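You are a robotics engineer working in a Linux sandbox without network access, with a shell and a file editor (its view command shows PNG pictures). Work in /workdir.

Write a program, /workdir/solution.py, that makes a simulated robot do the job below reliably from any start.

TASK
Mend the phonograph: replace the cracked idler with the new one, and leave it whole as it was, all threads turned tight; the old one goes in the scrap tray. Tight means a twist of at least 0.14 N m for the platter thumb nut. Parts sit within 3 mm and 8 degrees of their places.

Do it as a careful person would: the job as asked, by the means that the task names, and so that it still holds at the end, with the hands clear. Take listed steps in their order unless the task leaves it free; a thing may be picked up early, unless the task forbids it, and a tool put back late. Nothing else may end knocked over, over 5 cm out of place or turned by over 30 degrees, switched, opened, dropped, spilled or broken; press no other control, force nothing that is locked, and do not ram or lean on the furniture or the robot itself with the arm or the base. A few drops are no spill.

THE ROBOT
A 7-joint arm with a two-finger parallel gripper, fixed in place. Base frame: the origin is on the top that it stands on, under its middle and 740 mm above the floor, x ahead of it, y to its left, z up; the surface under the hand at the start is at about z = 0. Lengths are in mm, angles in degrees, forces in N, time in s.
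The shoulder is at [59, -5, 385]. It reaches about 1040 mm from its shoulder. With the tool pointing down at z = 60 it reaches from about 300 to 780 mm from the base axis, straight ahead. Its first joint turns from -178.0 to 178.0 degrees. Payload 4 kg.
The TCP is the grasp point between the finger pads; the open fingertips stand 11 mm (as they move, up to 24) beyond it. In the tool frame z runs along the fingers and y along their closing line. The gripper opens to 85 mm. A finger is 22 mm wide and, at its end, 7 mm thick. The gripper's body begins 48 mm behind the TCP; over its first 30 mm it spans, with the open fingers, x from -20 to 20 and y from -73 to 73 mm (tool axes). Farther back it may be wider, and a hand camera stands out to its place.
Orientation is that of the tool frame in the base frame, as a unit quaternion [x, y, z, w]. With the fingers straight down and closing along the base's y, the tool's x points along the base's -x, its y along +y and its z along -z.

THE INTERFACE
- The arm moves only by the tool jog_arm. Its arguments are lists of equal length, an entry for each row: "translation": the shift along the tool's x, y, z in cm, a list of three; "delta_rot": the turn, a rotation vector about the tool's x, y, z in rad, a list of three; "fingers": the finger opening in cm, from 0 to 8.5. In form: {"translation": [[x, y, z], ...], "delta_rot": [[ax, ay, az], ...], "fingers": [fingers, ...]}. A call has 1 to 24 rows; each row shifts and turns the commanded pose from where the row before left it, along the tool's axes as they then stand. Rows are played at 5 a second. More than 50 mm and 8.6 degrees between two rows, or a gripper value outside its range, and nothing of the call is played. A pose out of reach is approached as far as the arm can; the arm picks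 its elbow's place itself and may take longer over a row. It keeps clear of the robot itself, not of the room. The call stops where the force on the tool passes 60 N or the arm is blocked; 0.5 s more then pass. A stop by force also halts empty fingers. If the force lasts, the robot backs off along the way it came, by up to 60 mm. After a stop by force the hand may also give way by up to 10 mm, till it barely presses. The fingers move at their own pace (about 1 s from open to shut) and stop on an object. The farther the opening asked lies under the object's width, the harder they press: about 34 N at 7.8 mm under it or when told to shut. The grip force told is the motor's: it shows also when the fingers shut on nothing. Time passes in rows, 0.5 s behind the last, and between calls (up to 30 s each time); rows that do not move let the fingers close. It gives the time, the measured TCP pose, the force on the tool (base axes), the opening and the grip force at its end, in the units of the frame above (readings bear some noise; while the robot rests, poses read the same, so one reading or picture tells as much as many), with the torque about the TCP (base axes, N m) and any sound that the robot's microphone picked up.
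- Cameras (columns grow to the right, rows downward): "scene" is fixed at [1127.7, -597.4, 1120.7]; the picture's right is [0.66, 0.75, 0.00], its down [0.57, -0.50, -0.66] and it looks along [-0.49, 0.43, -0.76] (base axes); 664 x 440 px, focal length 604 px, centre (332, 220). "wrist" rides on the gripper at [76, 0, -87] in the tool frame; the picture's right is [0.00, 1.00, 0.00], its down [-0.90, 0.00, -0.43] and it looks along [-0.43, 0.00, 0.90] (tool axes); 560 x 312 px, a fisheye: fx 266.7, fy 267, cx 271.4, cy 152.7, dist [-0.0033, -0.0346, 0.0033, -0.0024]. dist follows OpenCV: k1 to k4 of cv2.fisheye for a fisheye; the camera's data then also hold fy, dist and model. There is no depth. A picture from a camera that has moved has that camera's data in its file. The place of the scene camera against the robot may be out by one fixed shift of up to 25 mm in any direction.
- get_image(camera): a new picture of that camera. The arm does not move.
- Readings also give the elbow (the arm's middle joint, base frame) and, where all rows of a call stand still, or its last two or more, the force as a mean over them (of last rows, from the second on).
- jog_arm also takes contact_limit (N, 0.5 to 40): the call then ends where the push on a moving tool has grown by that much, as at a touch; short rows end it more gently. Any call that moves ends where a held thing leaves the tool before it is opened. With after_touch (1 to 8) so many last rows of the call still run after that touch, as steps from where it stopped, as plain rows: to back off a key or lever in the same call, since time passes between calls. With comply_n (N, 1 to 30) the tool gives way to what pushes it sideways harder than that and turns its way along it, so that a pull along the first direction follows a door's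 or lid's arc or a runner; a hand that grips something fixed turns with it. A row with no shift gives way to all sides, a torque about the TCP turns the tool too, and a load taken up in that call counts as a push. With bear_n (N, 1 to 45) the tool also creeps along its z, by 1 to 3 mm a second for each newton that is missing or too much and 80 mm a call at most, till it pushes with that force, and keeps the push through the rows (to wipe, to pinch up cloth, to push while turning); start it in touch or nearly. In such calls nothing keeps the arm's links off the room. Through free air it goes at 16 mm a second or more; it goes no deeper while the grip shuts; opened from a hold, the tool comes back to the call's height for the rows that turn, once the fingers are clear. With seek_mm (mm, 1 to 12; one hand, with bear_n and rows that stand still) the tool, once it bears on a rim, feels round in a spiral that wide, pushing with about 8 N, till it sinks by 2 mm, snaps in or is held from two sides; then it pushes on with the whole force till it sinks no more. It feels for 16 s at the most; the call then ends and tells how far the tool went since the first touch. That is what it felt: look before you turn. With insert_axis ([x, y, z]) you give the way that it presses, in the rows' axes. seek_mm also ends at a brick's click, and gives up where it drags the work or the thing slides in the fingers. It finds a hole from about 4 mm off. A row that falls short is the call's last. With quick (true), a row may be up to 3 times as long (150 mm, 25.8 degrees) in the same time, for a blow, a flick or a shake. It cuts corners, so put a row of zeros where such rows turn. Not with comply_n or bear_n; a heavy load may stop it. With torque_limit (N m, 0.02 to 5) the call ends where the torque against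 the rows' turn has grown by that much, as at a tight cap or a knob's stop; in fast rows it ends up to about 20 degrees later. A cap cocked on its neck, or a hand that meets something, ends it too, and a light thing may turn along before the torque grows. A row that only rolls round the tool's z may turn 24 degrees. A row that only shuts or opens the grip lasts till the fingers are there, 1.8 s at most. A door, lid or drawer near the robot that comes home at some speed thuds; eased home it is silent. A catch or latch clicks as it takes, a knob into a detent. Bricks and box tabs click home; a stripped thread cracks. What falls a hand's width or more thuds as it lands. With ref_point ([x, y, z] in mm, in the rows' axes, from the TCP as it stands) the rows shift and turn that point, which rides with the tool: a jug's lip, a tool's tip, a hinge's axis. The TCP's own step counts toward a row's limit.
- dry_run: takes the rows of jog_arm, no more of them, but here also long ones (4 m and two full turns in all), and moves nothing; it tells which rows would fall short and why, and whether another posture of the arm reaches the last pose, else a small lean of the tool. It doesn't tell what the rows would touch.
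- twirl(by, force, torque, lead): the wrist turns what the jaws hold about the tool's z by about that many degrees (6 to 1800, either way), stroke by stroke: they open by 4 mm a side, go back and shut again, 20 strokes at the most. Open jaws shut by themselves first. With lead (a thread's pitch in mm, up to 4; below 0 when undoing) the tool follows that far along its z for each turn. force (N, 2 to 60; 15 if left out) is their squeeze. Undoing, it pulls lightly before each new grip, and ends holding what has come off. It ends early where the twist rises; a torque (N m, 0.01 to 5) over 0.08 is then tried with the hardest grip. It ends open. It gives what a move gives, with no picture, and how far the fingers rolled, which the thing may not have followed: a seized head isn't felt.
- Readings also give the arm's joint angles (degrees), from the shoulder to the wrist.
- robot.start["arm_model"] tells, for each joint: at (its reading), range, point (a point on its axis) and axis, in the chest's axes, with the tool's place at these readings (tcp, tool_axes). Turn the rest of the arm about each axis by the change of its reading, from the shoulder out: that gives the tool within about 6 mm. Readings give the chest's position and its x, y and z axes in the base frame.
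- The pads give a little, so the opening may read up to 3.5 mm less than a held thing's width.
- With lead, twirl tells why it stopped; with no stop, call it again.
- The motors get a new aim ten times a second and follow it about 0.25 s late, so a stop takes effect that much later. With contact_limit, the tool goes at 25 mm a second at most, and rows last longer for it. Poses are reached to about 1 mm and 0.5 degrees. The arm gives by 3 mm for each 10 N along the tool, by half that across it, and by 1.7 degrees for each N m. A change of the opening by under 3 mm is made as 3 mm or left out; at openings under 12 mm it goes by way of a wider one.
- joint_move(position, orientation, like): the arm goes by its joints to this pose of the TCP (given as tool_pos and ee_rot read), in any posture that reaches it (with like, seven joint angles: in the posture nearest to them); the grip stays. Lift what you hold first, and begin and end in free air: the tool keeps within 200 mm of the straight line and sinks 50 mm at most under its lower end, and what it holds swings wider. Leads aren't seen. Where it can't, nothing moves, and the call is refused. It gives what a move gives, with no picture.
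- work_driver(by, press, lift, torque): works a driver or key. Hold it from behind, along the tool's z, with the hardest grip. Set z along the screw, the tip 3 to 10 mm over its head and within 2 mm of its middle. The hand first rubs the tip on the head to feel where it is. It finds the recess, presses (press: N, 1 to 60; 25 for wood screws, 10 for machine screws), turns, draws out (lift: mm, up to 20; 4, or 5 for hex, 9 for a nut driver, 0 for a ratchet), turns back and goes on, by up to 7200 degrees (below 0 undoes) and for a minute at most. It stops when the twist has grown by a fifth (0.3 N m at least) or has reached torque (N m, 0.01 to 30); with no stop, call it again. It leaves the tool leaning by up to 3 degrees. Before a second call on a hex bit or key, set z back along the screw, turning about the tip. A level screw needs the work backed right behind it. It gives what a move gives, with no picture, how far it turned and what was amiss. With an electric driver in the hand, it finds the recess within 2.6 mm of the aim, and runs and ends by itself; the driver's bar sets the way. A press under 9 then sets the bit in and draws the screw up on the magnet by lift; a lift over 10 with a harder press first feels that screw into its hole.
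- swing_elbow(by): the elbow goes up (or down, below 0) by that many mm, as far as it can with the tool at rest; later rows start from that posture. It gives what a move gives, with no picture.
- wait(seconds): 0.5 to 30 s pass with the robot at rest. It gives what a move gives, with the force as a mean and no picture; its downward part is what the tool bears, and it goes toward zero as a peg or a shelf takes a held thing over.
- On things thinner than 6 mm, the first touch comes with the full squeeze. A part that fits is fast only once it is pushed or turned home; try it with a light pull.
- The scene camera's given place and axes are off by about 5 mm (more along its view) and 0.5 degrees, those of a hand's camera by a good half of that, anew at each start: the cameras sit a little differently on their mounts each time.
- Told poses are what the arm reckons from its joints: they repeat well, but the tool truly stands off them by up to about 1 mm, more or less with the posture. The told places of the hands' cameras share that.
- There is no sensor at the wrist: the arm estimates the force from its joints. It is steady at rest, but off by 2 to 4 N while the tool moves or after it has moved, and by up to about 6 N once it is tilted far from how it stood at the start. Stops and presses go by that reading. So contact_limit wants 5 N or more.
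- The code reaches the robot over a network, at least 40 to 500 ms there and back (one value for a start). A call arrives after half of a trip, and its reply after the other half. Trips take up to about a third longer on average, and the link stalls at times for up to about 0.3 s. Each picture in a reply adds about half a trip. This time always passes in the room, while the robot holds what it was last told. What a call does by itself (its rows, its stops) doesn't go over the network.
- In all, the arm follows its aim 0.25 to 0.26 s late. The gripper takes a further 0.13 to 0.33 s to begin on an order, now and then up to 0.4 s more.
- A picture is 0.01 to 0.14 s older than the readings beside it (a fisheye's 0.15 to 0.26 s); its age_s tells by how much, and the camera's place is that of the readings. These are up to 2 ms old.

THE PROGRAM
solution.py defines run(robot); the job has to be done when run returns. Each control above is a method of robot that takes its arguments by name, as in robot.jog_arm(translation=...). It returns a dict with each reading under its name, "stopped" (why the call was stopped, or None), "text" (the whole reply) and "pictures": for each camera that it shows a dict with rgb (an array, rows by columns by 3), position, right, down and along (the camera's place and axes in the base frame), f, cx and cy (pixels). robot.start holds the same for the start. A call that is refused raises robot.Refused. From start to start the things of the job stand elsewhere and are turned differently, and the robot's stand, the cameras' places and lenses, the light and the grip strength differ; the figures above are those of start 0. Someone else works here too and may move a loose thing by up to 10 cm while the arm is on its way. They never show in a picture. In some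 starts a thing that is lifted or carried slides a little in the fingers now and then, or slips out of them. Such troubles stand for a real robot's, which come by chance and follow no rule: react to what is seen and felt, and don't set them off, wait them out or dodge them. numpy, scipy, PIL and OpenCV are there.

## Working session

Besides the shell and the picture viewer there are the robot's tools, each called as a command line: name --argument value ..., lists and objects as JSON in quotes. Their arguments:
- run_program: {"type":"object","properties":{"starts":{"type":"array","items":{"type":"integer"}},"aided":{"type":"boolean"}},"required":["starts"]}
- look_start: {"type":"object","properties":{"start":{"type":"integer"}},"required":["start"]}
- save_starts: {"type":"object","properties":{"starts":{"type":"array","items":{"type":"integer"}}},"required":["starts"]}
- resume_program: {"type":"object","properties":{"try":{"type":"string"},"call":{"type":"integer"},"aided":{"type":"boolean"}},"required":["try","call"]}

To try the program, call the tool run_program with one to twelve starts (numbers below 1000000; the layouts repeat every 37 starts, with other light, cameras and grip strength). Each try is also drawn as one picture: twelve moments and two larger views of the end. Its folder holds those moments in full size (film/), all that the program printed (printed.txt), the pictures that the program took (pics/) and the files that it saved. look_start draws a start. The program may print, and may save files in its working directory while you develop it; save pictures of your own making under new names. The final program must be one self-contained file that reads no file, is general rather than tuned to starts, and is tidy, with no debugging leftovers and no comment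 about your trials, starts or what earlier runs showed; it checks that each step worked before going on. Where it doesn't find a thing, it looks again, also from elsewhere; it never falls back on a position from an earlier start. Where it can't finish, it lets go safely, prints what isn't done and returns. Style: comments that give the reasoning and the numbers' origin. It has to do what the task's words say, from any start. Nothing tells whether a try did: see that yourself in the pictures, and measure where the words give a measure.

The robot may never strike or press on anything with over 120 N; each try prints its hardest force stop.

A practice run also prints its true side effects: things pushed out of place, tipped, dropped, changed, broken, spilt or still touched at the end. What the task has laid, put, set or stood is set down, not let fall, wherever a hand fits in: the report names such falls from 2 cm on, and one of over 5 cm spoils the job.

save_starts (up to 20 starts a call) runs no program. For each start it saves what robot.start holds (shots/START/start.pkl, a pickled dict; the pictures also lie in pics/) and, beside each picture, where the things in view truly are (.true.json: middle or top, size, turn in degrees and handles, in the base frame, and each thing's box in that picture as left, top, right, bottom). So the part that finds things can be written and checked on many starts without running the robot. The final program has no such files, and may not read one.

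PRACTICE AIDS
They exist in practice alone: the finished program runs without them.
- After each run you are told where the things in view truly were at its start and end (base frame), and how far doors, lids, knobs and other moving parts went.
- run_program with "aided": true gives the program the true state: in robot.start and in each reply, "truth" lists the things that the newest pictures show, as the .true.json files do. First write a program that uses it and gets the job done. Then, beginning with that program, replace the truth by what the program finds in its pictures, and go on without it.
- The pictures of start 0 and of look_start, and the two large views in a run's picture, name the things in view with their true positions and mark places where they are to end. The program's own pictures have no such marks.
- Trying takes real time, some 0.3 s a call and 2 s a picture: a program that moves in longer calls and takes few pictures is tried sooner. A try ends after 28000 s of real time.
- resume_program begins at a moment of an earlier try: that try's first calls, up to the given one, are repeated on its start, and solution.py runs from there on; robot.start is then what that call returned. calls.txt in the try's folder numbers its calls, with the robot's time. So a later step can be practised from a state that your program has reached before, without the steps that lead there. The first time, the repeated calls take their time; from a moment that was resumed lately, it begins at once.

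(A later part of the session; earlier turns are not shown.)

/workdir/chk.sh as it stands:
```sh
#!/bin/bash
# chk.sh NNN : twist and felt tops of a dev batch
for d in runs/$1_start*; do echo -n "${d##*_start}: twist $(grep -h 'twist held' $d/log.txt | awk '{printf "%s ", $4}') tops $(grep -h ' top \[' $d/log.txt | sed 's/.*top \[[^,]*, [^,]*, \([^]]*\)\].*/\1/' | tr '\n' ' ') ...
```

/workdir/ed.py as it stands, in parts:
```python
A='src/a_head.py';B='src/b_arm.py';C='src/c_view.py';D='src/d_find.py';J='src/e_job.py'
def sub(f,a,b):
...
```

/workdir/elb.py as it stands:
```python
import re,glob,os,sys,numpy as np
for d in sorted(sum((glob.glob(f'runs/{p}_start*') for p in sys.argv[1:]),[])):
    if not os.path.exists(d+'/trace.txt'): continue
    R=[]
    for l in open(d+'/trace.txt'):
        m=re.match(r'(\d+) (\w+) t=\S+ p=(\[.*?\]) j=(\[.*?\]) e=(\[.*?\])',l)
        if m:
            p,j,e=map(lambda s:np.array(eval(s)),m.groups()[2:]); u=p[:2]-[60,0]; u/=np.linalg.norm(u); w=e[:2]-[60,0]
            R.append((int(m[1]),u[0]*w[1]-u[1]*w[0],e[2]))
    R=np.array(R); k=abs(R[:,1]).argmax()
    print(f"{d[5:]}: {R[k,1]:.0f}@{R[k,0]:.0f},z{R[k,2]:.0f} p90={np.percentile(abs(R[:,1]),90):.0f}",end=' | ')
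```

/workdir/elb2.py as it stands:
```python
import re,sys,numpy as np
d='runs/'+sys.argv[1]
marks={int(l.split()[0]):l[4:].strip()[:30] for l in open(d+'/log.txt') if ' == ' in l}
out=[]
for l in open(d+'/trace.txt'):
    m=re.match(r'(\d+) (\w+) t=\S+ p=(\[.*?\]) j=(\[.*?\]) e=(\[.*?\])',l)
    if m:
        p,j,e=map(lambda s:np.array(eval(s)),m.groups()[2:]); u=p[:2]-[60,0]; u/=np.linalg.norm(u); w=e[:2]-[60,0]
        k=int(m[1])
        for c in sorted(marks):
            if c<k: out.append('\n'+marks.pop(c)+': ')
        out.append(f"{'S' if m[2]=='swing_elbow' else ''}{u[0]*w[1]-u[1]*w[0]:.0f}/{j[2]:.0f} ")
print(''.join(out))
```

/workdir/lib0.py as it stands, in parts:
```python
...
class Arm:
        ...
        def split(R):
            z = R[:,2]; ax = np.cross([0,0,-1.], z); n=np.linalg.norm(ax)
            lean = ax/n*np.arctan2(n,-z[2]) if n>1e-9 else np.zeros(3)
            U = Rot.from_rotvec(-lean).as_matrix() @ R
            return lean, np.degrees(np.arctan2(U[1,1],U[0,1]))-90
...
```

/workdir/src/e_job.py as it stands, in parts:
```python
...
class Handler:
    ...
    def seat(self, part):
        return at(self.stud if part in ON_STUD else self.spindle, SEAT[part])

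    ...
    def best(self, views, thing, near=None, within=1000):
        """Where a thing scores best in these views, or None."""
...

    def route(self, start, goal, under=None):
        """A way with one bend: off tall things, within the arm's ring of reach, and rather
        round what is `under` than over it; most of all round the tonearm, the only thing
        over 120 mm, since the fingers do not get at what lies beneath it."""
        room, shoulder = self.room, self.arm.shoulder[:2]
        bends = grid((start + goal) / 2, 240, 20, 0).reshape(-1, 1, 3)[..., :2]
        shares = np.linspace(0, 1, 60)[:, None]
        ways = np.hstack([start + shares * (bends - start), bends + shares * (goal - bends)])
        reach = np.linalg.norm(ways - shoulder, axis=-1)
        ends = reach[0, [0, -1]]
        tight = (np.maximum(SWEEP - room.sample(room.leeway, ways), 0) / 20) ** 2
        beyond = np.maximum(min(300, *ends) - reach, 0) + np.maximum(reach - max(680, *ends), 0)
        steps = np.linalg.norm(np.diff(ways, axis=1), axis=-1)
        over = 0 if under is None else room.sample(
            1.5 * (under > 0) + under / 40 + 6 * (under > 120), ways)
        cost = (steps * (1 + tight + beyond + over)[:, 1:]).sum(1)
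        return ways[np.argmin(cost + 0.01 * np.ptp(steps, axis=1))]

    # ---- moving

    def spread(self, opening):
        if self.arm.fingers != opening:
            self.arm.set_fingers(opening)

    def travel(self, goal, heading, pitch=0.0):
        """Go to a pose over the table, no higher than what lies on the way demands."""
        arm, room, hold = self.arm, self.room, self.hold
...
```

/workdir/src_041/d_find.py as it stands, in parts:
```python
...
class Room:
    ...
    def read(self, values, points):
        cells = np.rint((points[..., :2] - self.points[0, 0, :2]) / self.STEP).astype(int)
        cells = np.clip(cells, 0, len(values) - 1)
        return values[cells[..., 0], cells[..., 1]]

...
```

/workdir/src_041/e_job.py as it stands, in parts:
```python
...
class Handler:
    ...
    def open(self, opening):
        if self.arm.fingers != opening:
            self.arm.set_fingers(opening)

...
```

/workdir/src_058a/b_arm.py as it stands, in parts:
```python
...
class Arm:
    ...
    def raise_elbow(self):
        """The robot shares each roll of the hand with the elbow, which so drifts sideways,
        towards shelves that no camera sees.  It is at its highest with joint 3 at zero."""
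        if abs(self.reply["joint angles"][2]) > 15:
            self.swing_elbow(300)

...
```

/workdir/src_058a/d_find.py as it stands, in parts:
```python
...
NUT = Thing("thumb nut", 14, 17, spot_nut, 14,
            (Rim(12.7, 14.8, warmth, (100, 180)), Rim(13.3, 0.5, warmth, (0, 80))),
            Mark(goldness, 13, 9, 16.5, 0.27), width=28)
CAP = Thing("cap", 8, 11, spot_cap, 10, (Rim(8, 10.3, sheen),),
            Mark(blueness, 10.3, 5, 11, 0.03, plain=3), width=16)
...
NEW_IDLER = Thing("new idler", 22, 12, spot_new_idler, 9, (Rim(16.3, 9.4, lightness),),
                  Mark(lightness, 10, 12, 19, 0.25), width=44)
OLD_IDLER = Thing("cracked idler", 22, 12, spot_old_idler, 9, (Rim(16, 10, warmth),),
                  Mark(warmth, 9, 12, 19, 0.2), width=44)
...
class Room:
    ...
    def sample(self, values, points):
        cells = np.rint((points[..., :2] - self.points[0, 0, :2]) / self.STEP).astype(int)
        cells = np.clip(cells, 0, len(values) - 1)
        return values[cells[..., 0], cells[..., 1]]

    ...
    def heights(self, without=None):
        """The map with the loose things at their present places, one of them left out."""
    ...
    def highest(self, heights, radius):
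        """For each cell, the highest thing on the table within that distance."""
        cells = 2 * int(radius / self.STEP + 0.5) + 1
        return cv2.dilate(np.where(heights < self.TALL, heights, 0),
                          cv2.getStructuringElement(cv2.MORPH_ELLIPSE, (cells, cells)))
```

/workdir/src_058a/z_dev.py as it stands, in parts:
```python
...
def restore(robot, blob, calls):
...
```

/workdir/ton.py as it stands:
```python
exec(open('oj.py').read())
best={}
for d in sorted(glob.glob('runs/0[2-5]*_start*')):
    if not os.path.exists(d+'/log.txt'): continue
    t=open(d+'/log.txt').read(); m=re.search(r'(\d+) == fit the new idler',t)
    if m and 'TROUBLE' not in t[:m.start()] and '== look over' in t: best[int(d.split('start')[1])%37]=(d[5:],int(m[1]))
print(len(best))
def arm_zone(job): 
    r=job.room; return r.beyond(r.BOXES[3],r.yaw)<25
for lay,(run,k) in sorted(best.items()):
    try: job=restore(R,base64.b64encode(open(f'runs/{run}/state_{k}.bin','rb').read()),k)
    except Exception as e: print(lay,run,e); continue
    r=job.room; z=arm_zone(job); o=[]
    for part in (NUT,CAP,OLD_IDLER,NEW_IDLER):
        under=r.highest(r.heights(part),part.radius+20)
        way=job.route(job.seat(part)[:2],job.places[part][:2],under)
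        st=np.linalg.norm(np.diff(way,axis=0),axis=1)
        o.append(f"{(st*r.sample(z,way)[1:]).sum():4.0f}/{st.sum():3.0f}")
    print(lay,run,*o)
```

View /workdir/ton.png

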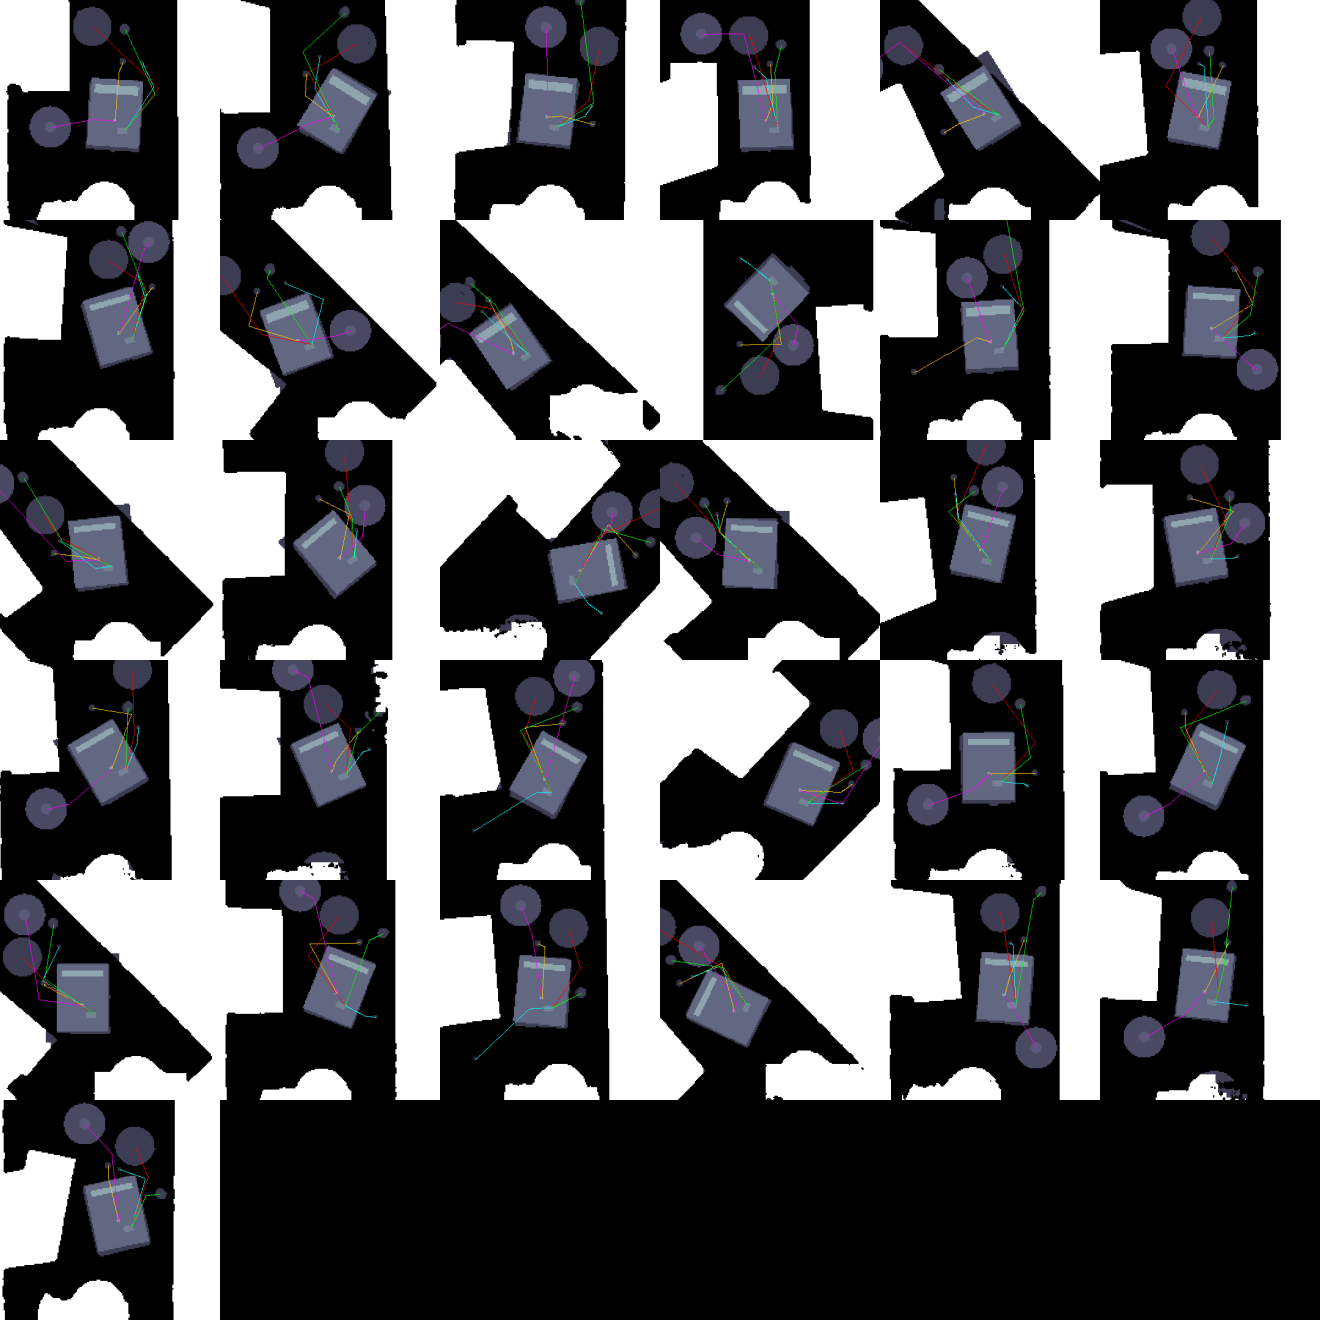

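```bash
cd /workdir && cat > ton3.py <<'E'
exec(open('ton.py').read().split('for lay,')[0])
import inspect,textwrap
src=open('src/e_job.py').read(); i=src.index('    def route('); k=src.index('    # ---- moving')
jobs=[restore(R,base64.b64encode(open(f'runs/{run}/state_{c}.bin','rb').read()),c) for lay,(run,c) in sorted(best.items())]
for w in (0,2,3,4,6):
    exec(textwrap.dedent(src[i:k]).replace('6 * (under > 120)',f'{w} * (under > 120)'))
    cr=ln=near=0; lw=[]
    for job in jobs:
        r=job.room; z=arm_zone(job)
        for part in (NUT,CAP,OLD_IDLER,NEW_IDLER):
            way=route(job,job.seat(part)[:2],job.places[part][:2],r.highest(r.heights(part),part.radius+20))
            st=np.linalg.norm(np.diff(way,axis=0),axis=1); L=r.sample(r.leeway,way)
            cr+=(st*r.sample(z,way)[1:]).sum()>30; ln+=st.sum(); near+=(st*(L[1:]<100)).sum()
    print(w,'crossings',cr,'mean length',round(ln/len(jobs)/4),'mm under leeway 100:',round(near/len(jobs)/4,1))
E
python ton3.py; for b in 029 041 042 048 057; do for d in runs/${b}_start*; do grep -c -i "left the tool\|slipped" $d/printed.txt; done | tr '\n' ' '; echo; done
```

```text
31
0 crossings 62 mean length 314 mm under leeway 100: 6.3
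2 crossings 44 mean length 325 mm under leeway 100: 6.4
3 crossings 38 mean length 328 mm under leeway 100: 6.7
4 crossings 36 mean length 331 mm under leeway 100: 6.9
6 crossings 27 mean length 341 mm under leeway 100: 8.1
0 2 0 0 0 0 0 0 0 0 0 0 
0 1 0 0 1 0 0 1 0 0 
0 0 0 0 0 0 0 0 0 2 0 0 
0 0 0 0 0 0 0 0 0 1 0 3 
1 0 0 0 1 0 0 0 0 
```

```bash
cd /workdir && sed -i 's/6 \* (under > 120)/3 * (under > 120)/' src/e_job.py && python build.py dev && echo ok
```

```text
ok
```

run_program --starts '[10,121,84,1,12,14,16,23,34]' --aided true

```text
start 10: the program ran to its end; ended at 847 s after 363 calls; force stops 0; side effects: none; picture: runs/058_start10/film.png
truly, at the start (base frame, mm): phonograph deck middle [712.0, -11.0, 61.0], turned 138.0 degrees; new idler middle [341.0, 183.0, 6.0], turned -93.0 degrees; phonograph platter middle [734.0, -31.0, 87.0], turned 138.0 degrees; platter thumb nut middle [734.0, -31.0, 120.0], turned 138.0 degrees; scrap tray top [403.0, 21.0, 4.0], turned 2.0 degrees; phonograph leaflet middle [477.0, -316.0, 133.0], turned -176.0 degrees; scrap tray middle [403.0, 21.0, 11.0], turned 2.0 degrees
truly, at the end (base frame, mm): phonograph deck middle [712.0, -11.0, 61.0], turned 138.0 degrees; phonograph platter middle [735.0, -31.0, 87.0], turned 138.0 degrees; platter thumb nut middle [734.0, -31.0, 120.0], turned 94.0 degrees; cracked idler middle [402.0, 20.0, 10.0], turned 133.0 degrees; scrap tray top [403.0, 21.0, 4.0], turned 2.0 degrees; phonograph leaflet middle [477.0, -316.0, 133.0], turned -176.0 degrees; scrap tray middle [403.0, 21.0, 11.0], turned 2.0 degrees
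Trouble: the thumb nut slipped out of the fingers
The phonograph is mended.

start 121: the program ran to its end; ended at 704 s after 331 calls; force stops 0; side effects: none; picture: runs/058_start121/film.png
truly, at the start (base frame, mm): phonograph deck middle [712.0, -11.0, 61.0], turned 138.0 degrees; new idler middle [341.0, 183.0, 6.0], turned -93.0 degrees; phonograph platter middle [734.0, -31.0, 87.0], turned 138.0 degrees; platter thumb nut middle [734.0, -31.0, 120.0], turned 138.0 degrees; scrap tray top [403.0, 21.0, 4.0], turned 2.0 degrees; scrap tray middle [403.0, 21.0, 11.0], turned 2.0 degrees
truly, at the end (base frame, mm): phonograph deck middle [710.0, -12.0, 61.0], turned 137.0 degrees; phonograph platter middle [732.0, -32.0, 87.0], turned 140.0 degrees; platter thumb nut middle [732.0, -33.0, 120.0], turned -146.0 degrees; cracked idler middle [402.0, 22.0, 10.0], turned 133.0 degrees; scrap tray top [403.0, 21.0, 4.0], turned 2.0 degrees; phonograph leaflet middle [477.0, -316.0, 133.0], turned -176.0 degrees; scrap tray middle [403.0, 21.0, 11.0], turned 2.0 degrees
The phonograph is mended.

start 84: the program ran to its end; ended at 648 s after 320 calls; force stops 0; side effects: none; picture: runs/058_start84/film.png
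truly, at the start (base frame, mm): phonograph deck middle [712.0, -11.0, 61.0], turned 138.0 degrees; new idler middle [341.0, 183.0, 6.0], turned -93.0 degrees; phonograph platter middle [734.0, -31.0, 87.0], turned 138.0 degrees; platter thumb nut middle [734.0, -31.0, 120.0], turned 138.0 degrees; scrap tray top [403.0, 21.0, 4.0], turned 2.0 degrees; phonograph leaflet middle [477.0, -316.0, 133.0], turned -176.0 degrees; scrap tray middle [403.0, 21.0, 11.0], turned 2.0 degrees
truly, at the end (base frame, mm): phonograph deck middle [712.0, -11.0, 61.0], turned 137.0 degrees; phonograph platter middle [734.0, -32.0, 87.0], turned 138.0 degrees; platter thumb nut middle [734.0, -32.0, 120.0], turned -147.0 degrees; cracked idler middle [400.0, 21.0, 10.0], turned 89.0 degrees; scrap tray top [403.0, 21.0, 4.0], turned 2.0 degrees; phonograph leaflet middle [477.0, -316.0, 133.0], turned -176.0 degrees; scrap tray middle [403.0, 21.0, 11.0], turned 2.0 degrees
The phonograph is mended.

start 1: the program ran to its end; ended at 585 s after 302 calls; force stops 0; side effects: none; picture: runs/058_start1/film.png
truly, at the start (base frame, mm): phonograph deck middle [449.0, 194.0, 61.0], turned 96.0 degrees; new idler middle [618.0, 330.0, 6.0], turned -86.0 degrees; phonograph platter middle [452.0, 164.0, 87.0], turned 96.0 degrees; platter thumb nut middle [452.0, 164.0, 120.0], turned 96.0 degrees; scrap tray top [565.0, 570.0, 4.0], turned 39.0 degrees; phonograph leaflet middle [257.0, 460.0, 133.0], turned 45.0 degrees
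truly, at the end (base frame, mm): phonograph deck middle [449.0, 194.0, 61.0], turned 96.0 degrees; phonograph platter middle [451.0, 164.0, 87.0], turned 95.0 degrees; platter thumb nut middle [452.0, 164.0, 120.0], turned 168.0 degrees; cracked idler middle [563.0, 572.0, 10.0], turned 149.0 degrees; scrap tray top [565.0, 570.0, 4.0], turned 39.0 degrees; phonograph leaflet middle [257.0, 460.0, 133.0], turned 45.0 degrees
The phonograph is mended.

start 12: the program ran to its end; ended at 557 s after 297 calls; force stops 0; side effects: none; picture: runs/058_start12/film.png
truly, at the start (base frame, mm): phonograph deck middle [491.0, 41.0, 61.0], turned 41.0 degrees; new idler middle [775.0, -35.0, 6.0], turned -7.0 degrees; phonograph platter middle [469.0, 22.0, 87.0], turned 41.0 degrees; platter thumb nut middle [469.0, 22.0, 120.0], turned 41.0 degrees; scrap tray top [756.0, 120.0, 4.0], turned -15.0 degrees
truly, at the end (base frame, mm): phonograph deck middle [491.0, 41.0, 61.0], turned 41.0 degrees; phonograph platter middle [469.0, 22.0, 87.0], turned 40.0 degrees; platter thumb nut middle [468.0, 22.0, 120.0], turned 118.0 degrees; cracked idler middle [754.0, 120.0, 10.0], turned 110.0 degrees; scrap tray top [756.0, 120.0, 4.0], turned -15.0 degrees; phonograph leaflet middle [520.0, 350.0, 133.0], turned -7.0 degrees; scrap tray middle [756.0, 120.0, 11.0], turned -15.0 degrees
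The phonograph is mended.

start 14: the program ran to its end; ended at 583 s after 303 calls; force stops 0; side effects: none; picture: runs/058_start14/film.png
truly, at the start (base frame, mm): phonograph deck middle [314.0, 355.0, 61.0], turned 45.0 degrees; new idler middle [538.0, 393.0, 6.0], turned 73.0 degrees; phonograph platter middle [293.0, 334.0, 87.0], turned 45.0 degrees; platter thumb nut middle [293.0, 334.0, 120.0], turned 45.0 degrees; scrap tray top [528.0, 600.0, 4.0], turned 66.0 degrees; phonograph leaflet middle [91.0, 518.0, 133.0], turned 41.0 degrees
truly, at the end (base frame, mm): phonograph deck middle [314.0, 355.0, 61.0], turned 45.0 degrees; phonograph platter middle [293.0, 334.0, 87.0], turned 45.0 degrees; platter thumb nut middle [293.0, 334.0, 120.0], turned 67.0 degrees; cracked idler middle [528.0, 599.0, 10.0], turned 152.0 degrees; scrap tray top [528.0, 600.0, 4.0], turned 66.0 degrees; phonograph leaflet middle [91.0, 518.0, 133.0], turned 41.0 degrees; scrap tray middle [528.0, 600.0, 11.0], turned 66.0 degrees
The phonograph is mended.

start 16: the program ran to its end; ended at 548 s after 301 calls; force stops 0; side effects: none; picture: runs/058_start16/film.png
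truly, at the start (base frame, mm): phonograph deck middle [411.0, -87.0, 61.0], turned 12.0 degrees; new idler middle [733.0, -63.0, 6.0], turned -115.0 degrees; phonograph platter middle [382.0, -94.0, 87.0], turned 12.0 degrees; platter thumb nut middle [382.0, -94.0, 120.0], turned 12.0 degrees; scrap tray top [704.0, 52.0, 4.0], turned -11.0 degrees
truly, at the end (base frame, mm): phonograph deck middle [411.0, -87.0, 61.0], turned 12.0 degrees; phonograph platter middle [382.0, -93.0, 87.0], turned 12.0 degrees; platter thumb nut middle [382.0, -94.0, 120.0], turned 84.0 degrees; cracked idler middle [700.0, 52.0, 10.0], turned 120.0 degrees; scrap tray top [704.0, 52.0, 4.0], turned -11.0 degrees; phonograph leaflet middle [474.0, 279.0, 133.0], turned -7.0 degrees; scrap tray middle [704.0, 52.0, 11.0], turned -11.0 degrees
The phonograph is mended.

start 23: the program ran to its end; ended at 857 s after 408 calls; force stops 0; side effects: none; picture: runs/058_start23/film.png
truly, at the start (base frame, mm): phonograph deck middle [363.0, 285.0, 61.0], turned 64.0 degrees; new idler middle [439.0, 541.0, 6.0], turned 44.0 degrees; phonograph platter middle [350.0, 258.0, 87.0], turned 64.0 degrees; platter thumb nut middle [350.0, 258.0, 120.0], turned 64.0 degrees; scrap tray top [600.0, 539.0, 4.0], turned 59.0 degrees
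truly, at the end (base frame, mm): phonograph deck middle [363.0, 285.0, 61.0], turned 64.0 degrees; phonograph platter middle [350.0, 258.0, 87.0], turned 164.0 degrees; platter thumb nut middle [350.0, 258.0, 120.0], turned 71.0 degrees; cracked idler middle [600.0, 541.0, 10.0], turned 47.0 degrees; scrap tray top [600.0, 539.0, 4.0], turned 59.0 degrees; phonograph leaflet middle [196.0, 577.0, 133.0], turned 38.0 degrees; scrap tray middle [600.0, 539.0, 11.0], turned 59.0 degrees
Trouble: a move fell short: stopped in row 22: the held thing left the tool; the commanded pose is now the measured one
Trouble: a move fell short: stopped in row 8: the held thing left the tool; the commanded pose is now the measured one
Trouble: the cracked idler slipped out of the fingers
Trouble: a move fell short: stopped in row 3: the held thing left the tool; the commanded pose is now the measured one
The phonograph is mended.

start 34: the program ran to its end; ended at 583 s after 303 calls; force stops 0; side effects: none; picture: runs/058_start34/film.png
truly, at the start (base frame, mm): phonograph deck middle [260.0, -337.0, 61.0], turned -82.0 degrees; new idler middle [369.0, -644.0, 6.0], turned 40.0 degrees; phonograph platter middle [256.0, -307.0, 87.0], turned -82.0 degrees; platter thumb nut middle [256.0, -307.0, 120.0], turned -82.0 degrees; scrap tray top [480.0, -530.0, 4.0], turned -118.0 degrees
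truly, at the end (base frame, mm): phonograph deck middle [260.0, -337.0, 61.0], turned -82.0 degrees; phonograph platter middle [256.0, -308.0, 87.0], turned -81.0 degrees; platter thumb nut middle [256.0, -308.0, 120.0], turned -35.0 degrees; cracked idler middle [481.0, -530.0, 10.0], turned 3.0 degrees; scrap tray top [480.0, -530.0, 4.0], turned -118.0 degrees; scrap tray middle [480.0, -530.0, 11.0], turned -118.0 degrees; phonograph leaflet middle [659.0, -269.0, 133.0], turned -45.0 degrees
The phonograph is mended.
```

```bash
cd /workdir && python elb.py 058; echo; ./chk.sh 058; grep -h "TROUBLE\|found\|salvage\|hole\|idler sides" runs/058_start10/log.txt runs/058_start23/log.txt runs/058_start121/log.txt | cut -c1-150; python elb2.py 058_start1 | head -4 | cut -c1-420
```

```text
058_start1: -220@46,z615 p90=191 | 058_start10: -226@165,z521 p90=121 | 058_start12: -239@44,z599 p90=187 | 058_start121: -250@127,z460 p90=122 | 058_start14: -201@262,z643 p90=185 | 058_start16: -214@46,z658 p90=162 | 058_start23: -234@46,z616 p90=177 | 058_start34: -223@47,z640 p90=177 | 058_start84: -252@127,z444 p90=120 | 
1: twist 0.29  tops 87.4 86.5 128.1  1 snap; 
10: twist 0.25  tops 87.76 86.66 128.2  1 snap; 
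12: twist 0.35  tops 87.4 86.2 128.4  1 snap; 
121: twist 0.28  tops 87.86 86.76 128.3  1 snap; 
14: twist 0.38  tops 87.3 86.0 128.0  1 snap; 
16: twist 0.23  tops 87.2 86.1 128.1  1 snap; 
23: twist 0.23  tops 87.2 86.1 128.3  1 snap; 
34: twist 0.28  tops 87.2 86.1 128.0  1 snap; 
84: twist 0.25  tops 87.66 86.56 128.1  1 snap; 
 95 TROUBLE the thumb nut slipped out of the fingers
112 found thumb nut 5.83 [741.5, -39.0, 111.0] [0.0, 0.0, 1.0]
117 salvage thumb nut [741.5, -39.0, 111.0] [0.0, 0.0, 1.0] -30.0 0 0.0 short 0.7 29.2
137 hole 0.03
112 TROUBLE a move fell short: stopped in row 22: the held thing left the tool; the commanded pose is now the measured one
129 found platter 2 [144.0, 309.0, 0.0] [0.0, 0.0, 1.0]
162 TROUBLE a move fell short: stopped in row 8: the held thing left the tool; the commanded pose is now the measured one
164 TROUBLE the cracked idler slipped out of the fingers
181 found cracked idler 3.27 [550.0, 465.75, 0.0] [0.0, 0.0, 1.0]
186 salvage cracked idler [550.0, 465.75, 0.0] [0.0, 0.0, 1.0] 15.0 0 0.0 short -0.9 44.0
278 TROUBLE a move fell short: stopped in row 3: the held thing left the tool; the commanded pose is now the measured one
295 found thumb nut 6.47 [474.75, 457.75, 0.0] [0.0, 0.0, 1.0]
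300 salvage thumb nut [474.75, 457.75, 0.0] [0.0, 0.0, 1.0] 0.0 0 0.0 short -0.0 27.2
319 hole 0.07

== look over the table t= 0.0: -14/-6 -3/2 15/12 -6/-1 -33/-16 S-33/-16 -61/-30 -97/-47 -97/-35 -14/-3 66/29 45/17 -28/-8 -102/-32 -94/-41 -99/-50 -78/-38 -49/-23 S-31/-13 -3/2 27/17 
== take off the thumb nut t= 7: 27/17 -41/-13 -39/-10 -39/-10 80/27 80/27 80/27 -220/-62 -220/-62 -219/-62 -219/-62 167/52 166/52 166/52 -178/-51 -179/-51 -178/-51 -179/-51 189/58 188/58 189/58 -182/-52 -182/-52 -180/-52 -179/-52 195/59 193/59 194/59 -172/-50 -172/-50 -173/-50 -172/-50 181/56 180/56 181/56 -196/-56 -196/-56 -194/-56 -194/-56 192/59 192/59 190/58 -180/-52 -180/-52 -180/-52 -180/-52 175/55 175/54 176/5
== take off the platter t= 227: -62/-18 -51/-16 -52/-14 -52/-14 -54/-17 -26/-5 -26/-5 -18/-3 -18/-3 -32/-8 -32/-8 
```

```bash
cd /workdir && sed -i 's/if abs(self.reply\["joint angles"\]\[2\]) > 15:/if abs(self.reply["joint angles"][2]) > 20:/' src/b_arm.py && python build.py final && grep -n "log(\|mark(\"\|keep(\|traceback\|DEV\|dump_room\|open(" solution.py; awk 'length>100' solution.py | wc -l; wc -l solution.py; python -m pyflakes solution.py 2>&1 | head; cp solution.py final_059.py; rm -rf src_059; cp -r src src_059
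```

```text
271:    return np.log(rgb.mean(-1))
281:    return np.log(rgb[..., 0] / rgb[..., 2])
285:    return np.log(rgb[..., 0] / rgb[..., 1])
290:    return np.log(rgb[..., 1] ** 2 / (rgb[..., 0] * rgb[..., 2]))
299:    return np.log(rgb[..., 2])
0
1905 solution.py
python3.13: No module named pyflakes
```

run_program --starts '[86,87,88,89,90,91,92,93,94,95,96,97]'

```text
start 86: the program ran to its end; ended at 600 s after 297 calls; force stops 0; side effects: none; picture: runs/059_start86/film.png
truly, at the start (base frame, mm): phonograph deck middle [491.0, 41.0, 61.0], turned 41.0 degrees; new idler middle [775.0, -35.0, 6.0], turned -7.0 degrees; phonograph platter middle [469.0, 22.0, 87.0], turned 41.0 degrees; platter thumb nut middle [469.0, 22.0, 120.0], turned 41.0 degrees; scrap tray top [756.0, 120.0, 4.0], turned -15.0 degrees; phonograph leaflet middle [520.0, 350.0, 133.0], turned -7.0 degrees; scrap tray middle [756.0, 120.0, 11.0], turned -15.0 degrees
truly, at the end (base frame, mm): phonograph deck middle [491.0, 41.0, 61.0], turned 40.0 degrees; phonograph platter middle [468.0, 22.0, 87.0], turned 40.0 degrees; platter thumb nut middle [468.0, 22.0, 120.0], turned 105.0 degrees; cracked idler middle [749.0, 119.0, 10.0], turned 110.0 degrees; scrap tray top [756.0, 120.0, 4.0], turned -15.0 degrees; phonograph leaflet middle [520.0, 350.0, 133.0], turned -7.0 degrees; scrap tray middle [756.0, 120.0, 11.0], turned -15.0 degrees
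The phonograph is mended.

start 87: the program ran to its end; ended at 720 s after 344 calls; force stops 0; side effects: none; picture: runs/059_start87/film.png
truly, at the start (base frame, mm): phonograph deck middle [485.0, -20.0, 61.0], turned -3.0 degrees; new idler middle [690.0, -208.0, 6.0], turned -45.0 degrees; phonograph platter middle [455.0, -18.0, 87.0], turned -3.0 degrees; platter thumb nut middle [455.0, -18.0, 120.0], turned -3.0 degrees; scrap tray top [833.0, -14.0, 4.0], turned 27.0 degrees
truly, at the end (base frame, mm): phonograph deck middle [485.0, -19.0, 61.0], turned -3.0 degrees; phonograph platter middle [455.0, -18.0, 87.0], turned -4.0 degrees; platter thumb nut middle [456.0, -18.0, 120.0], turned 71.0 degrees; cracked idler middle [833.0, -12.0, 10.0], turned 99.0 degrees; scrap tray top [833.0, -14.0, 4.0], turned 27.0 degrees; phonograph leaflet middle [606.0, 253.0, 133.0], turned 0.0 degrees; scrap tray middle [833.0, -14.0, 11.0], turned 27.0 degrees
Trouble: the fingers missed the new idler
The phonograph is mended.

start 88: the program ran to its end; ended at 783 s after 409 calls; force stops 0; side effects: none; picture: runs/059_start88/film.png
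truly, at the start (base frame, mm): phonograph deck middle [314.0, 355.0, 61.0], turned 45.0 degrees; new idler middle [538.0, 393.0, 6.0], turned 73.0 degrees; phonograph platter middle [293.0, 334.0, 87.0], turned 45.0 degrees; platter thumb nut middle [293.0, 334.0, 120.0], turned 45.0 degrees; scrap tray top [528.0, 600.0, 4.0], turned 66.0 degrees; phonograph leaflet middle [91.0, 518.0, 133.0], turned 41.0 degrees
truly, at the end (base frame, mm): phonograph deck middle [314.0, 355.0, 61.0], turned 45.0 degrees; phonograph platter middle [293.0, 334.0, 87.0], turned 46.0 degrees; platter thumb nut middle [293.0, 334.0, 120.0], turned 112.0 degrees; cracked idler middle [529.0, 600.0, 10.0], turned 166.0 degrees; scrap tray top [528.0, 601.0, 4.0], turned 66.0 degrees; phonograph leaflet middle [91.0, 518.0, 133.0], turned 41.0 degrees; scrap tray middle [528.0, 601.0, 11.0], turned 66.0 degrees
Trouble: a move fell short: stopped in row 12: the held thing left the tool; the commanded pose is now the measured one
Trouble: the cap has turned in the fingers
The phonograph is mended.

start 89: the program ran to its end; ended at 587 s after 309 calls; force stops 0; side effects: none; picture: runs/059_start89/film.png
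truly, at the start (base frame, mm): phonograph deck middle [394.0, 91.0, 61.0], turned 8.0 degrees; new idler middle [699.0, 393.0, 6.0], turned -122.0 degrees; phonograph platter middle [364.0, 87.0, 87.0], turned 8.0 degrees; platter thumb nut middle [364.0, 87.0, 120.0], turned 8.0 degrees; scrap tray top [545.0, 305.0, 4.0], turned 142.0 degrees; scrap tray middle [545.0, 305.0, 11.0], turned 142.0 degrees
truly, at the end (base frame, mm): phonograph deck middle [394.0, 91.0, 61.0], turned 7.0 degrees; phonograph platter middle [364.0, 87.0, 87.0], turned 13.0 degrees; platter thumb nut middle [364.0, 87.0, 120.0], turned 73.0 degrees; cracked idler middle [544.0, 304.0, 10.0], turned 177.0 degrees; scrap tray top [545.0, 305.0, 4.0], turned 142.0 degrees; scrap tray middle [545.0, 305.0, 11.0], turned 142.0 degrees; phonograph leaflet middle [354.0, 509.0, 133.0], turned 36.0 degrees
The phonograph is mended.

start 90: the program ran to its end; ended at 671 s after 300 calls; force stops 0; side effects: none; picture: runs/059_start90/film.png
truly, at the start (base frame, mm): phonograph deck middle [411.0, -87.0, 61.0], turned 12.0 degrees; new idler middle [733.0, -63.0, 6.0], turned -115.0 degrees; phonograph platter middle [382.0, -94.0, 87.0], turned 12.0 degrees; platter thumb nut middle [382.0, -94.0, 120.0], turned 12.0 degrees; scrap tray top [704.0, 52.0, 4.0], turned -11.0 degrees
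truly, at the end (base frame, mm): phonograph deck middle [411.0, -87.0, 61.0], turned 12.0 degrees; phonograph platter middle [382.0, -93.0, 87.0], turned 12.0 degrees; platter thumb nut middle [381.0, -94.0, 120.0], turned 88.0 degrees; cracked idler middle [701.0, 53.0, 10.0], turned 120.0 degrees; scrap tray top [704.0, 52.0, 4.0], turned -11.0 degrees; phonograph leaflet middle [474.0, 279.0, 133.0], turned -7.0 degrees; scrap tray middle [704.0, 52.0, 11.0], turned -11.0 degrees
The phonograph is mended.

start 91: the program ran to its end; ended at 572 s after 300 calls; force stops 0; side effects: none; picture: runs/059_start91/film.png
truly, at the start (base frame, mm): phonograph deck middle [404.0, -69.0, 61.0], turned 38.0 degrees; new idler middle [674.0, -83.0, 6.0], turned 66.0 degrees; phonograph platter middle [380.0, -87.0, 87.0], turned 38.0 degrees; platter thumb nut middle [380.0, -87.0, 120.0], turned 38.0 degrees; scrap tray top [814.0, -108.0, 4.0], turned 10.0 degrees
truly, at the end (base frame, mm): phonograph deck middle [404.0, -69.0, 61.0], turned 38.0 degrees; phonograph platter middle [380.0, -87.0, 87.0], turned 38.0 degrees; platter thumb nut middle [380.0, -87.0, 120.0], turned 113.0 degrees; cracked idler middle [814.0, -107.0, 10.0], turned 108.0 degrees; scrap tray top [814.0, -108.0, 4.0], turned 10.0 degrees; phonograph leaflet middle [520.0, 232.0, 133.0], turned 0.0 degrees
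The phonograph is mended.

start 92: the program ran to its end; ended at 1004 s after 513 calls; force stops 0; side effects: none; picture: runs/059_start92/film.png
truly, at the start (base frame, mm): phonograph deck middle [278.0, -282.0, 61.0], turned -80.0 degrees; new idler middle [386.0, -540.0, 6.0], turned 76.0 degrees; phonograph platter middle [272.0, -253.0, 87.0], turned -80.0 degrees; platter thumb nut middle [272.0, -253.0, 120.0], turned -80.0 degrees; scrap tray top [527.0, -574.0, 4.0], turned -152.0 degrees
truly, at the end (base frame, mm): phonograph deck middle [277.0, -281.0, 61.0], turned -80.0 degrees; phonograph platter middle [271.0, -252.0, 87.0], turned -173.0 degrees; platter thumb nut middle [271.0, -252.0, 120.0], turned -14.0 degrees; cracked idler middle [527.0, -575.0, 10.0], turned 109.0 degrees; scrap tray top [527.0, -575.0, 4.0], turned -152.0 degrees; phonograph leaflet middle [609.0, -215.0, 133.0], turned -44.0 degrees
Trouble: the platter slipped out of the fingers
Trouble: the cap does not come free
Trouble: the fingers missed the cap
Trouble: a move fell short: stopped in row 3: the held thing left the tool; the commanded pose is now the measured one
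The phonograph is mended.

start 93: the program ran to its end; ended at 611 s after 305 calls; force stops 0; side effects: none; picture: runs/059_start93/film.png
truly, at the start (base frame, mm): phonograph deck middle [385.0, 160.0, 61.0], turned -2.0 degrees; new idler middle [594.0, 343.0, 6.0], turned 85.0 degrees; phonograph platter middle [355.0, 161.0, 87.0], turned -2.0 degrees; platter thumb nut middle [355.0, 161.0, 120.0], turned -2.0 degrees; scrap tray top [677.0, 471.0, 4.0], turned 37.0 degrees; phonograph leaflet middle [289.0, 521.0, 133.0], turned 40.0 degrees
truly, at the end (base frame, mm): phonograph deck middle [385.0, 160.0, 61.0], turned -2.0 degrees; phonograph platter middle [355.0, 161.0, 87.0], turned -2.0 degrees; platter thumb nut middle [355.0, 161.0, 120.0], turned 62.0 degrees; cracked idler middle [677.0, 471.0, 10.0], turned 153.0 degrees; scrap tray top [677.0, 472.0, 4.0], turned 37.0 degrees; phonograph leaflet middle [289.0, 521.0, 133.0], turned 40.0 degrees
The phonograph is mended.

start 94: the program ran to its end; ended at 670 s after 300 calls; force stops 0; side effects: none; picture: runs/059_start94/film.png
truly, at the start (base frame, mm): phonograph deck middle [472.0, 64.0, 61.0], turned -13.0 degrees; new idler middle [685.0, 97.0, 6.0], turned -16.0 degrees; phonograph platter middle [443.0, 70.0, 87.0], turned -13.0 degrees; platter thumb nut middle [443.0, 70.0, 120.0], turned -13.0 degrees; scrap tray top [868.0, 49.0, 4.0], turned 50.0 degrees; phonograph leaflet middle [439.0, 371.0, 133.0], turned 7.0 degrees; scrap tray middle [868.0, 49.0, 11.0], turned 50.0 degrees
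truly, at the end (base frame, mm): phonograph deck middle [472.0, 64.0, 61.0], turned -13.0 degrees; phonograph platter middle [443.0, 70.0, 87.0], turned -14.0 degrees; platter thumb nut middle [443.0, 70.0, 120.0], turned 65.0 degrees; cracked idler middle [869.0, 49.0, 10.0], turned 119.0 degrees; scrap tray top [868.0, 49.0, 4.0], turned 50.0 degrees; phonograph leaflet middle [439.0, 371.0, 133.0], turned 7.0 degrees
The phonograph is mended.

start 95: the program ran to its end; ended at 552 s after 297 calls; force stops 0; side effects: none; picture: runs/059_start95/film.png
truly, at the start (base frame, mm): phonograph deck middle [448.0, 99.0, 61.0], turned 10.0 degrees; new idler middle [652.0, -39.0, 6.0], turned -161.0 degrees; phonograph platter middle [419.0, 93.0, 87.0], turned 10.0 degrees; platter thumb nut middle [419.0, 93.0, 120.0], turned 10.0 degrees; scrap tray top [779.0, 85.0, 4.0], turned 21.0 degrees; scrap tray middle [779.0, 85.0, 11.0], turned 21.0 degrees
truly, at the end (base frame, mm): phonograph deck middle [449.0, 99.0, 61.0], turned 10.0 degrees; phonograph platter middle [419.0, 94.0, 87.0], turned 11.0 degrees; platter thumb nut middle [419.0, 93.0, 120.0], turned 85.0 degrees; cracked idler middle [779.0, 86.0, 10.0], turned 62.0 degrees; scrap tray top [779.0, 85.0, 4.0], turned 21.0 degrees; phonograph leaflet middle [485.0, 371.0, 133.0], turned 0.0 degrees; scrap tray middle [779.0, 85.0, 11.0], turned 21.0 degrees
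The phonograph is mended.

start 96: the program ran to its end; ended at 651 s after 326 calls; force stops 0; side effects: none; picture: runs/059_start96/film.png
truly, at the start (base frame, mm): phonograph deck middle [487.0, 1.0, 61.0], turned 30.0 degrees; new idler middle [708.0, -87.0, 6.0], turned -33.0 degrees; phonograph platter middle [461.0, -14.0, 87.0], turned 30.0 degrees; platter thumb nut middle [461.0, -14.0, 120.0], turned 30.0 degrees; scrap tray top [860.0, -101.0, 4.0], turned -12.0 degrees; phonograph leaflet middle [654.0, 304.0, 133.0], turned 3.0 degrees
truly, at the end (base frame, mm): phonograph deck middle [487.0, 1.0, 61.0], turned 30.0 degrees; new idler middle [708.0, -87.0, 6.0], turned -33.0 degrees; phonograph platter middle [461.0, -14.0, 87.0], turned 30.0 degrees; platter thumb nut middle [461.0, -14.0, 120.0], turned 30.0 degrees; scrap tray top [860.0, -101.0, 4.0], turned -12.0 degrees
Trouble: the platter's outline does not fit
Trouble: the phonograph is not to be seen
Trouble: the phonograph is not to be seen
Trouble: the phonograph is not to be seen
Trouble: the phonograph is not to be seen
Trouble: the phonograph is not to be seen
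Trouble: the phonograph is not to be seen
Trouble: the phonograph is not to be seen
Not done: look over the table, take off the thumb nut, take off the platter, find the cracked idler, take off the cap, scrap the cracked idler, fit the new idler, fit the cap, fit the platter, start the thumb nut, tighten the thumb nut

start 97: the program ran to its end; ended at 715 s after 345 calls; force stops 0; side effects: none; picture: runs/059_start97/film.png
truly, at the start (base frame, mm): phonograph deck middle [363.0, 285.0, 61.0], turned 64.0 degrees; new idler middle [439.0, 541.0, 6.0], turned 44.0 degrees; phonograph platter middle [350.0, 258.0, 87.0], turned 64.0 degrees; platter thumb nut middle [350.0, 258.0, 120.0], turned 64.0 degrees; scrap tray top [600.0, 539.0, 4.0], turned 59.0 degrees; phonograph leaflet middle [197.0, 574.0, 133.0], turned 39.0 degrees
truly, at the end (base frame, mm): phonograph deck middle [363.0, 285.0, 61.0], turned 64.0 degrees; new idler middle [378.0, 207.0, 69.0], turned -4.0 degrees; phonograph platter middle [128.0, 293.0, 24.0], turned 104.0 degrees; idler cap middle [378.0, 207.0, 81.0], turned 64.0 degrees; platter thumb nut middle [469.0, 462.0, 9.0], turned 14.0 degrees; cracked idler middle [601.0, 537.0, 10.0], turned 146.0 degrees; scrap tray top [600.0, 539.0, 4.0], turned 59.0 degrees; phonograph leaflet middle [196.0, 576.0, 133.0], turned 38.0 degrees
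Trouble: the platter slid in the fingers
Trouble: the platter slid in the fingers
Trouble: the platter slid in the fingers
Trouble: the platter slid in the fingers
Trouble: the platter slid in the fingers
Trouble: the platter slid in the fingers
Trouble: the platter slid in the fingers
Trouble: the platter slid in the fingers
Not done: fit the platter, start the thumb nut, tighten the thumb nut
```

```bash
cd /workdir && ls runs/059_start96/pics | head -60 | tr '\n' ' '; echo; ls runs/059_start97/pics | tr '\n' ' ' | cut -c1-1500; python - <<'E'
import cv2,glob,numpy as np
f=sorted(glob.glob('/workdir/runs/059_start96/pics/*wrist.png'))[:12]
ims=[cv2.resize(cv2.imread(x),(420,234)) for x in f]
cv2.imwrite('/workdir/m.png',np.vstack([np.hstack(ims[i:i+3]) for i in range(0,12,3)]))
E
```

```text
000_scene.json 000_scene.png 000_wrist.json 000_wrist.png 005_wrist.json 005_wrist.png 008_wrist.json 008_wrist.png 010_wrist.json 010_wrist.png 013_wrist.json 013_wrist.png 015_wrist.json 015_wrist.png 018_wrist.json 018_wrist.png 021_wrist.json 021_wrist.png 024_wrist.json 024_wrist.png 026_wrist.json 026_wrist.png 029_wrist.json 029_wrist.png 031_wrist.json 031_wrist.png 038_wrist.json 038_wrist.png 041_wrist.json 041_wrist.png 043_wrist.json 043_wrist.png 046_wrist.json 046_wrist.png 048_wrist.json 048_wrist.png 051_wrist.json 051_wrist.png 053_wrist.json 053_wrist.png 056_wrist.json 056_wrist.png 058_wrist.json 058_wrist.png 061_wrist.json 061_wrist.png 063_wrist.json 063_wrist.png 066_wrist.json 066_wrist.png 068_wrist.json 068_wrist.png 071_wrist.json 071_wrist.png 073_wrist.json 073_wrist.png 076_wrist.json 076_wrist.png 078_wrist.json 078_wrist.png 
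000_scene.json 000_scene.png 000_wrist.json 000_wrist.png 005_wrist.json 005_wrist.png 008_wrist.json 008_wrist.png 010_wrist.json 010_wrist.png 014_wrist.json 014_wrist.png 016_wrist.json 016_wrist.png 019_wrist.json 019_wrist.png 021_wrist.json 021_wrist.png 024_wrist.json 024_wrist.png 027_wrist.json 027_wrist.png 029_wrist.json 029_wrist.png 032_wrist.json 032_wrist.png 036_wrist.json 036_wrist.png 038_wrist.json 038_wrist.png 041_wrist.json 041_wrist.png 044_wrist.json 044_wrist.png 047_wrist.json 047_wrist.png 051_wrist.json 051_wrist.png 130_wrist.json 130_wrist.png 134_wrist.json 134_wrist.png 137_wrist.json 137_wrist.png 146_wrist.json 146_wrist.png 150_wrist.json 150_wrist.png 152_wrist.json 152_wrist.png 155_wrist.json 155_wrist.png 159_wrist.json 159_wrist.png 169_wrist.json 169_wrist.png 172_wrist.json 172_wrist.png 175_wrist.json 175_wrist.png 180_wrist.json 180_wrist.png 187_wrist.json 187_wrist.png 190_wrist.json 190_wrist.png 193_wrist.json 193_wrist.png 198_wrist.json 198_wrist.png 204_wrist.json 204_wrist.png 207_wrist.json 207_wrist.png 211_wrist.json 211_wrist.png 239_wrist.json 239_wrist.png 242_wrist.json 242_wrist.png 246_wrist.json 246_wrist.png 258_wrist.json 258_wrist.png 260_wrist.json 260_wrist.png 263_wrist.json 263_wrist.png 268_wrist.json 268_wrist.png 276_wrist.json 276_wrist.png 278_wrist.json 278_wrist.png 282_wrist.json 282_wrist.png 286_wrist.json 286_wrist.png 295_wrist.json 295_wrist.png 297_wrist.json 297_wrist.png 300_wrist.json 300_wr
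```

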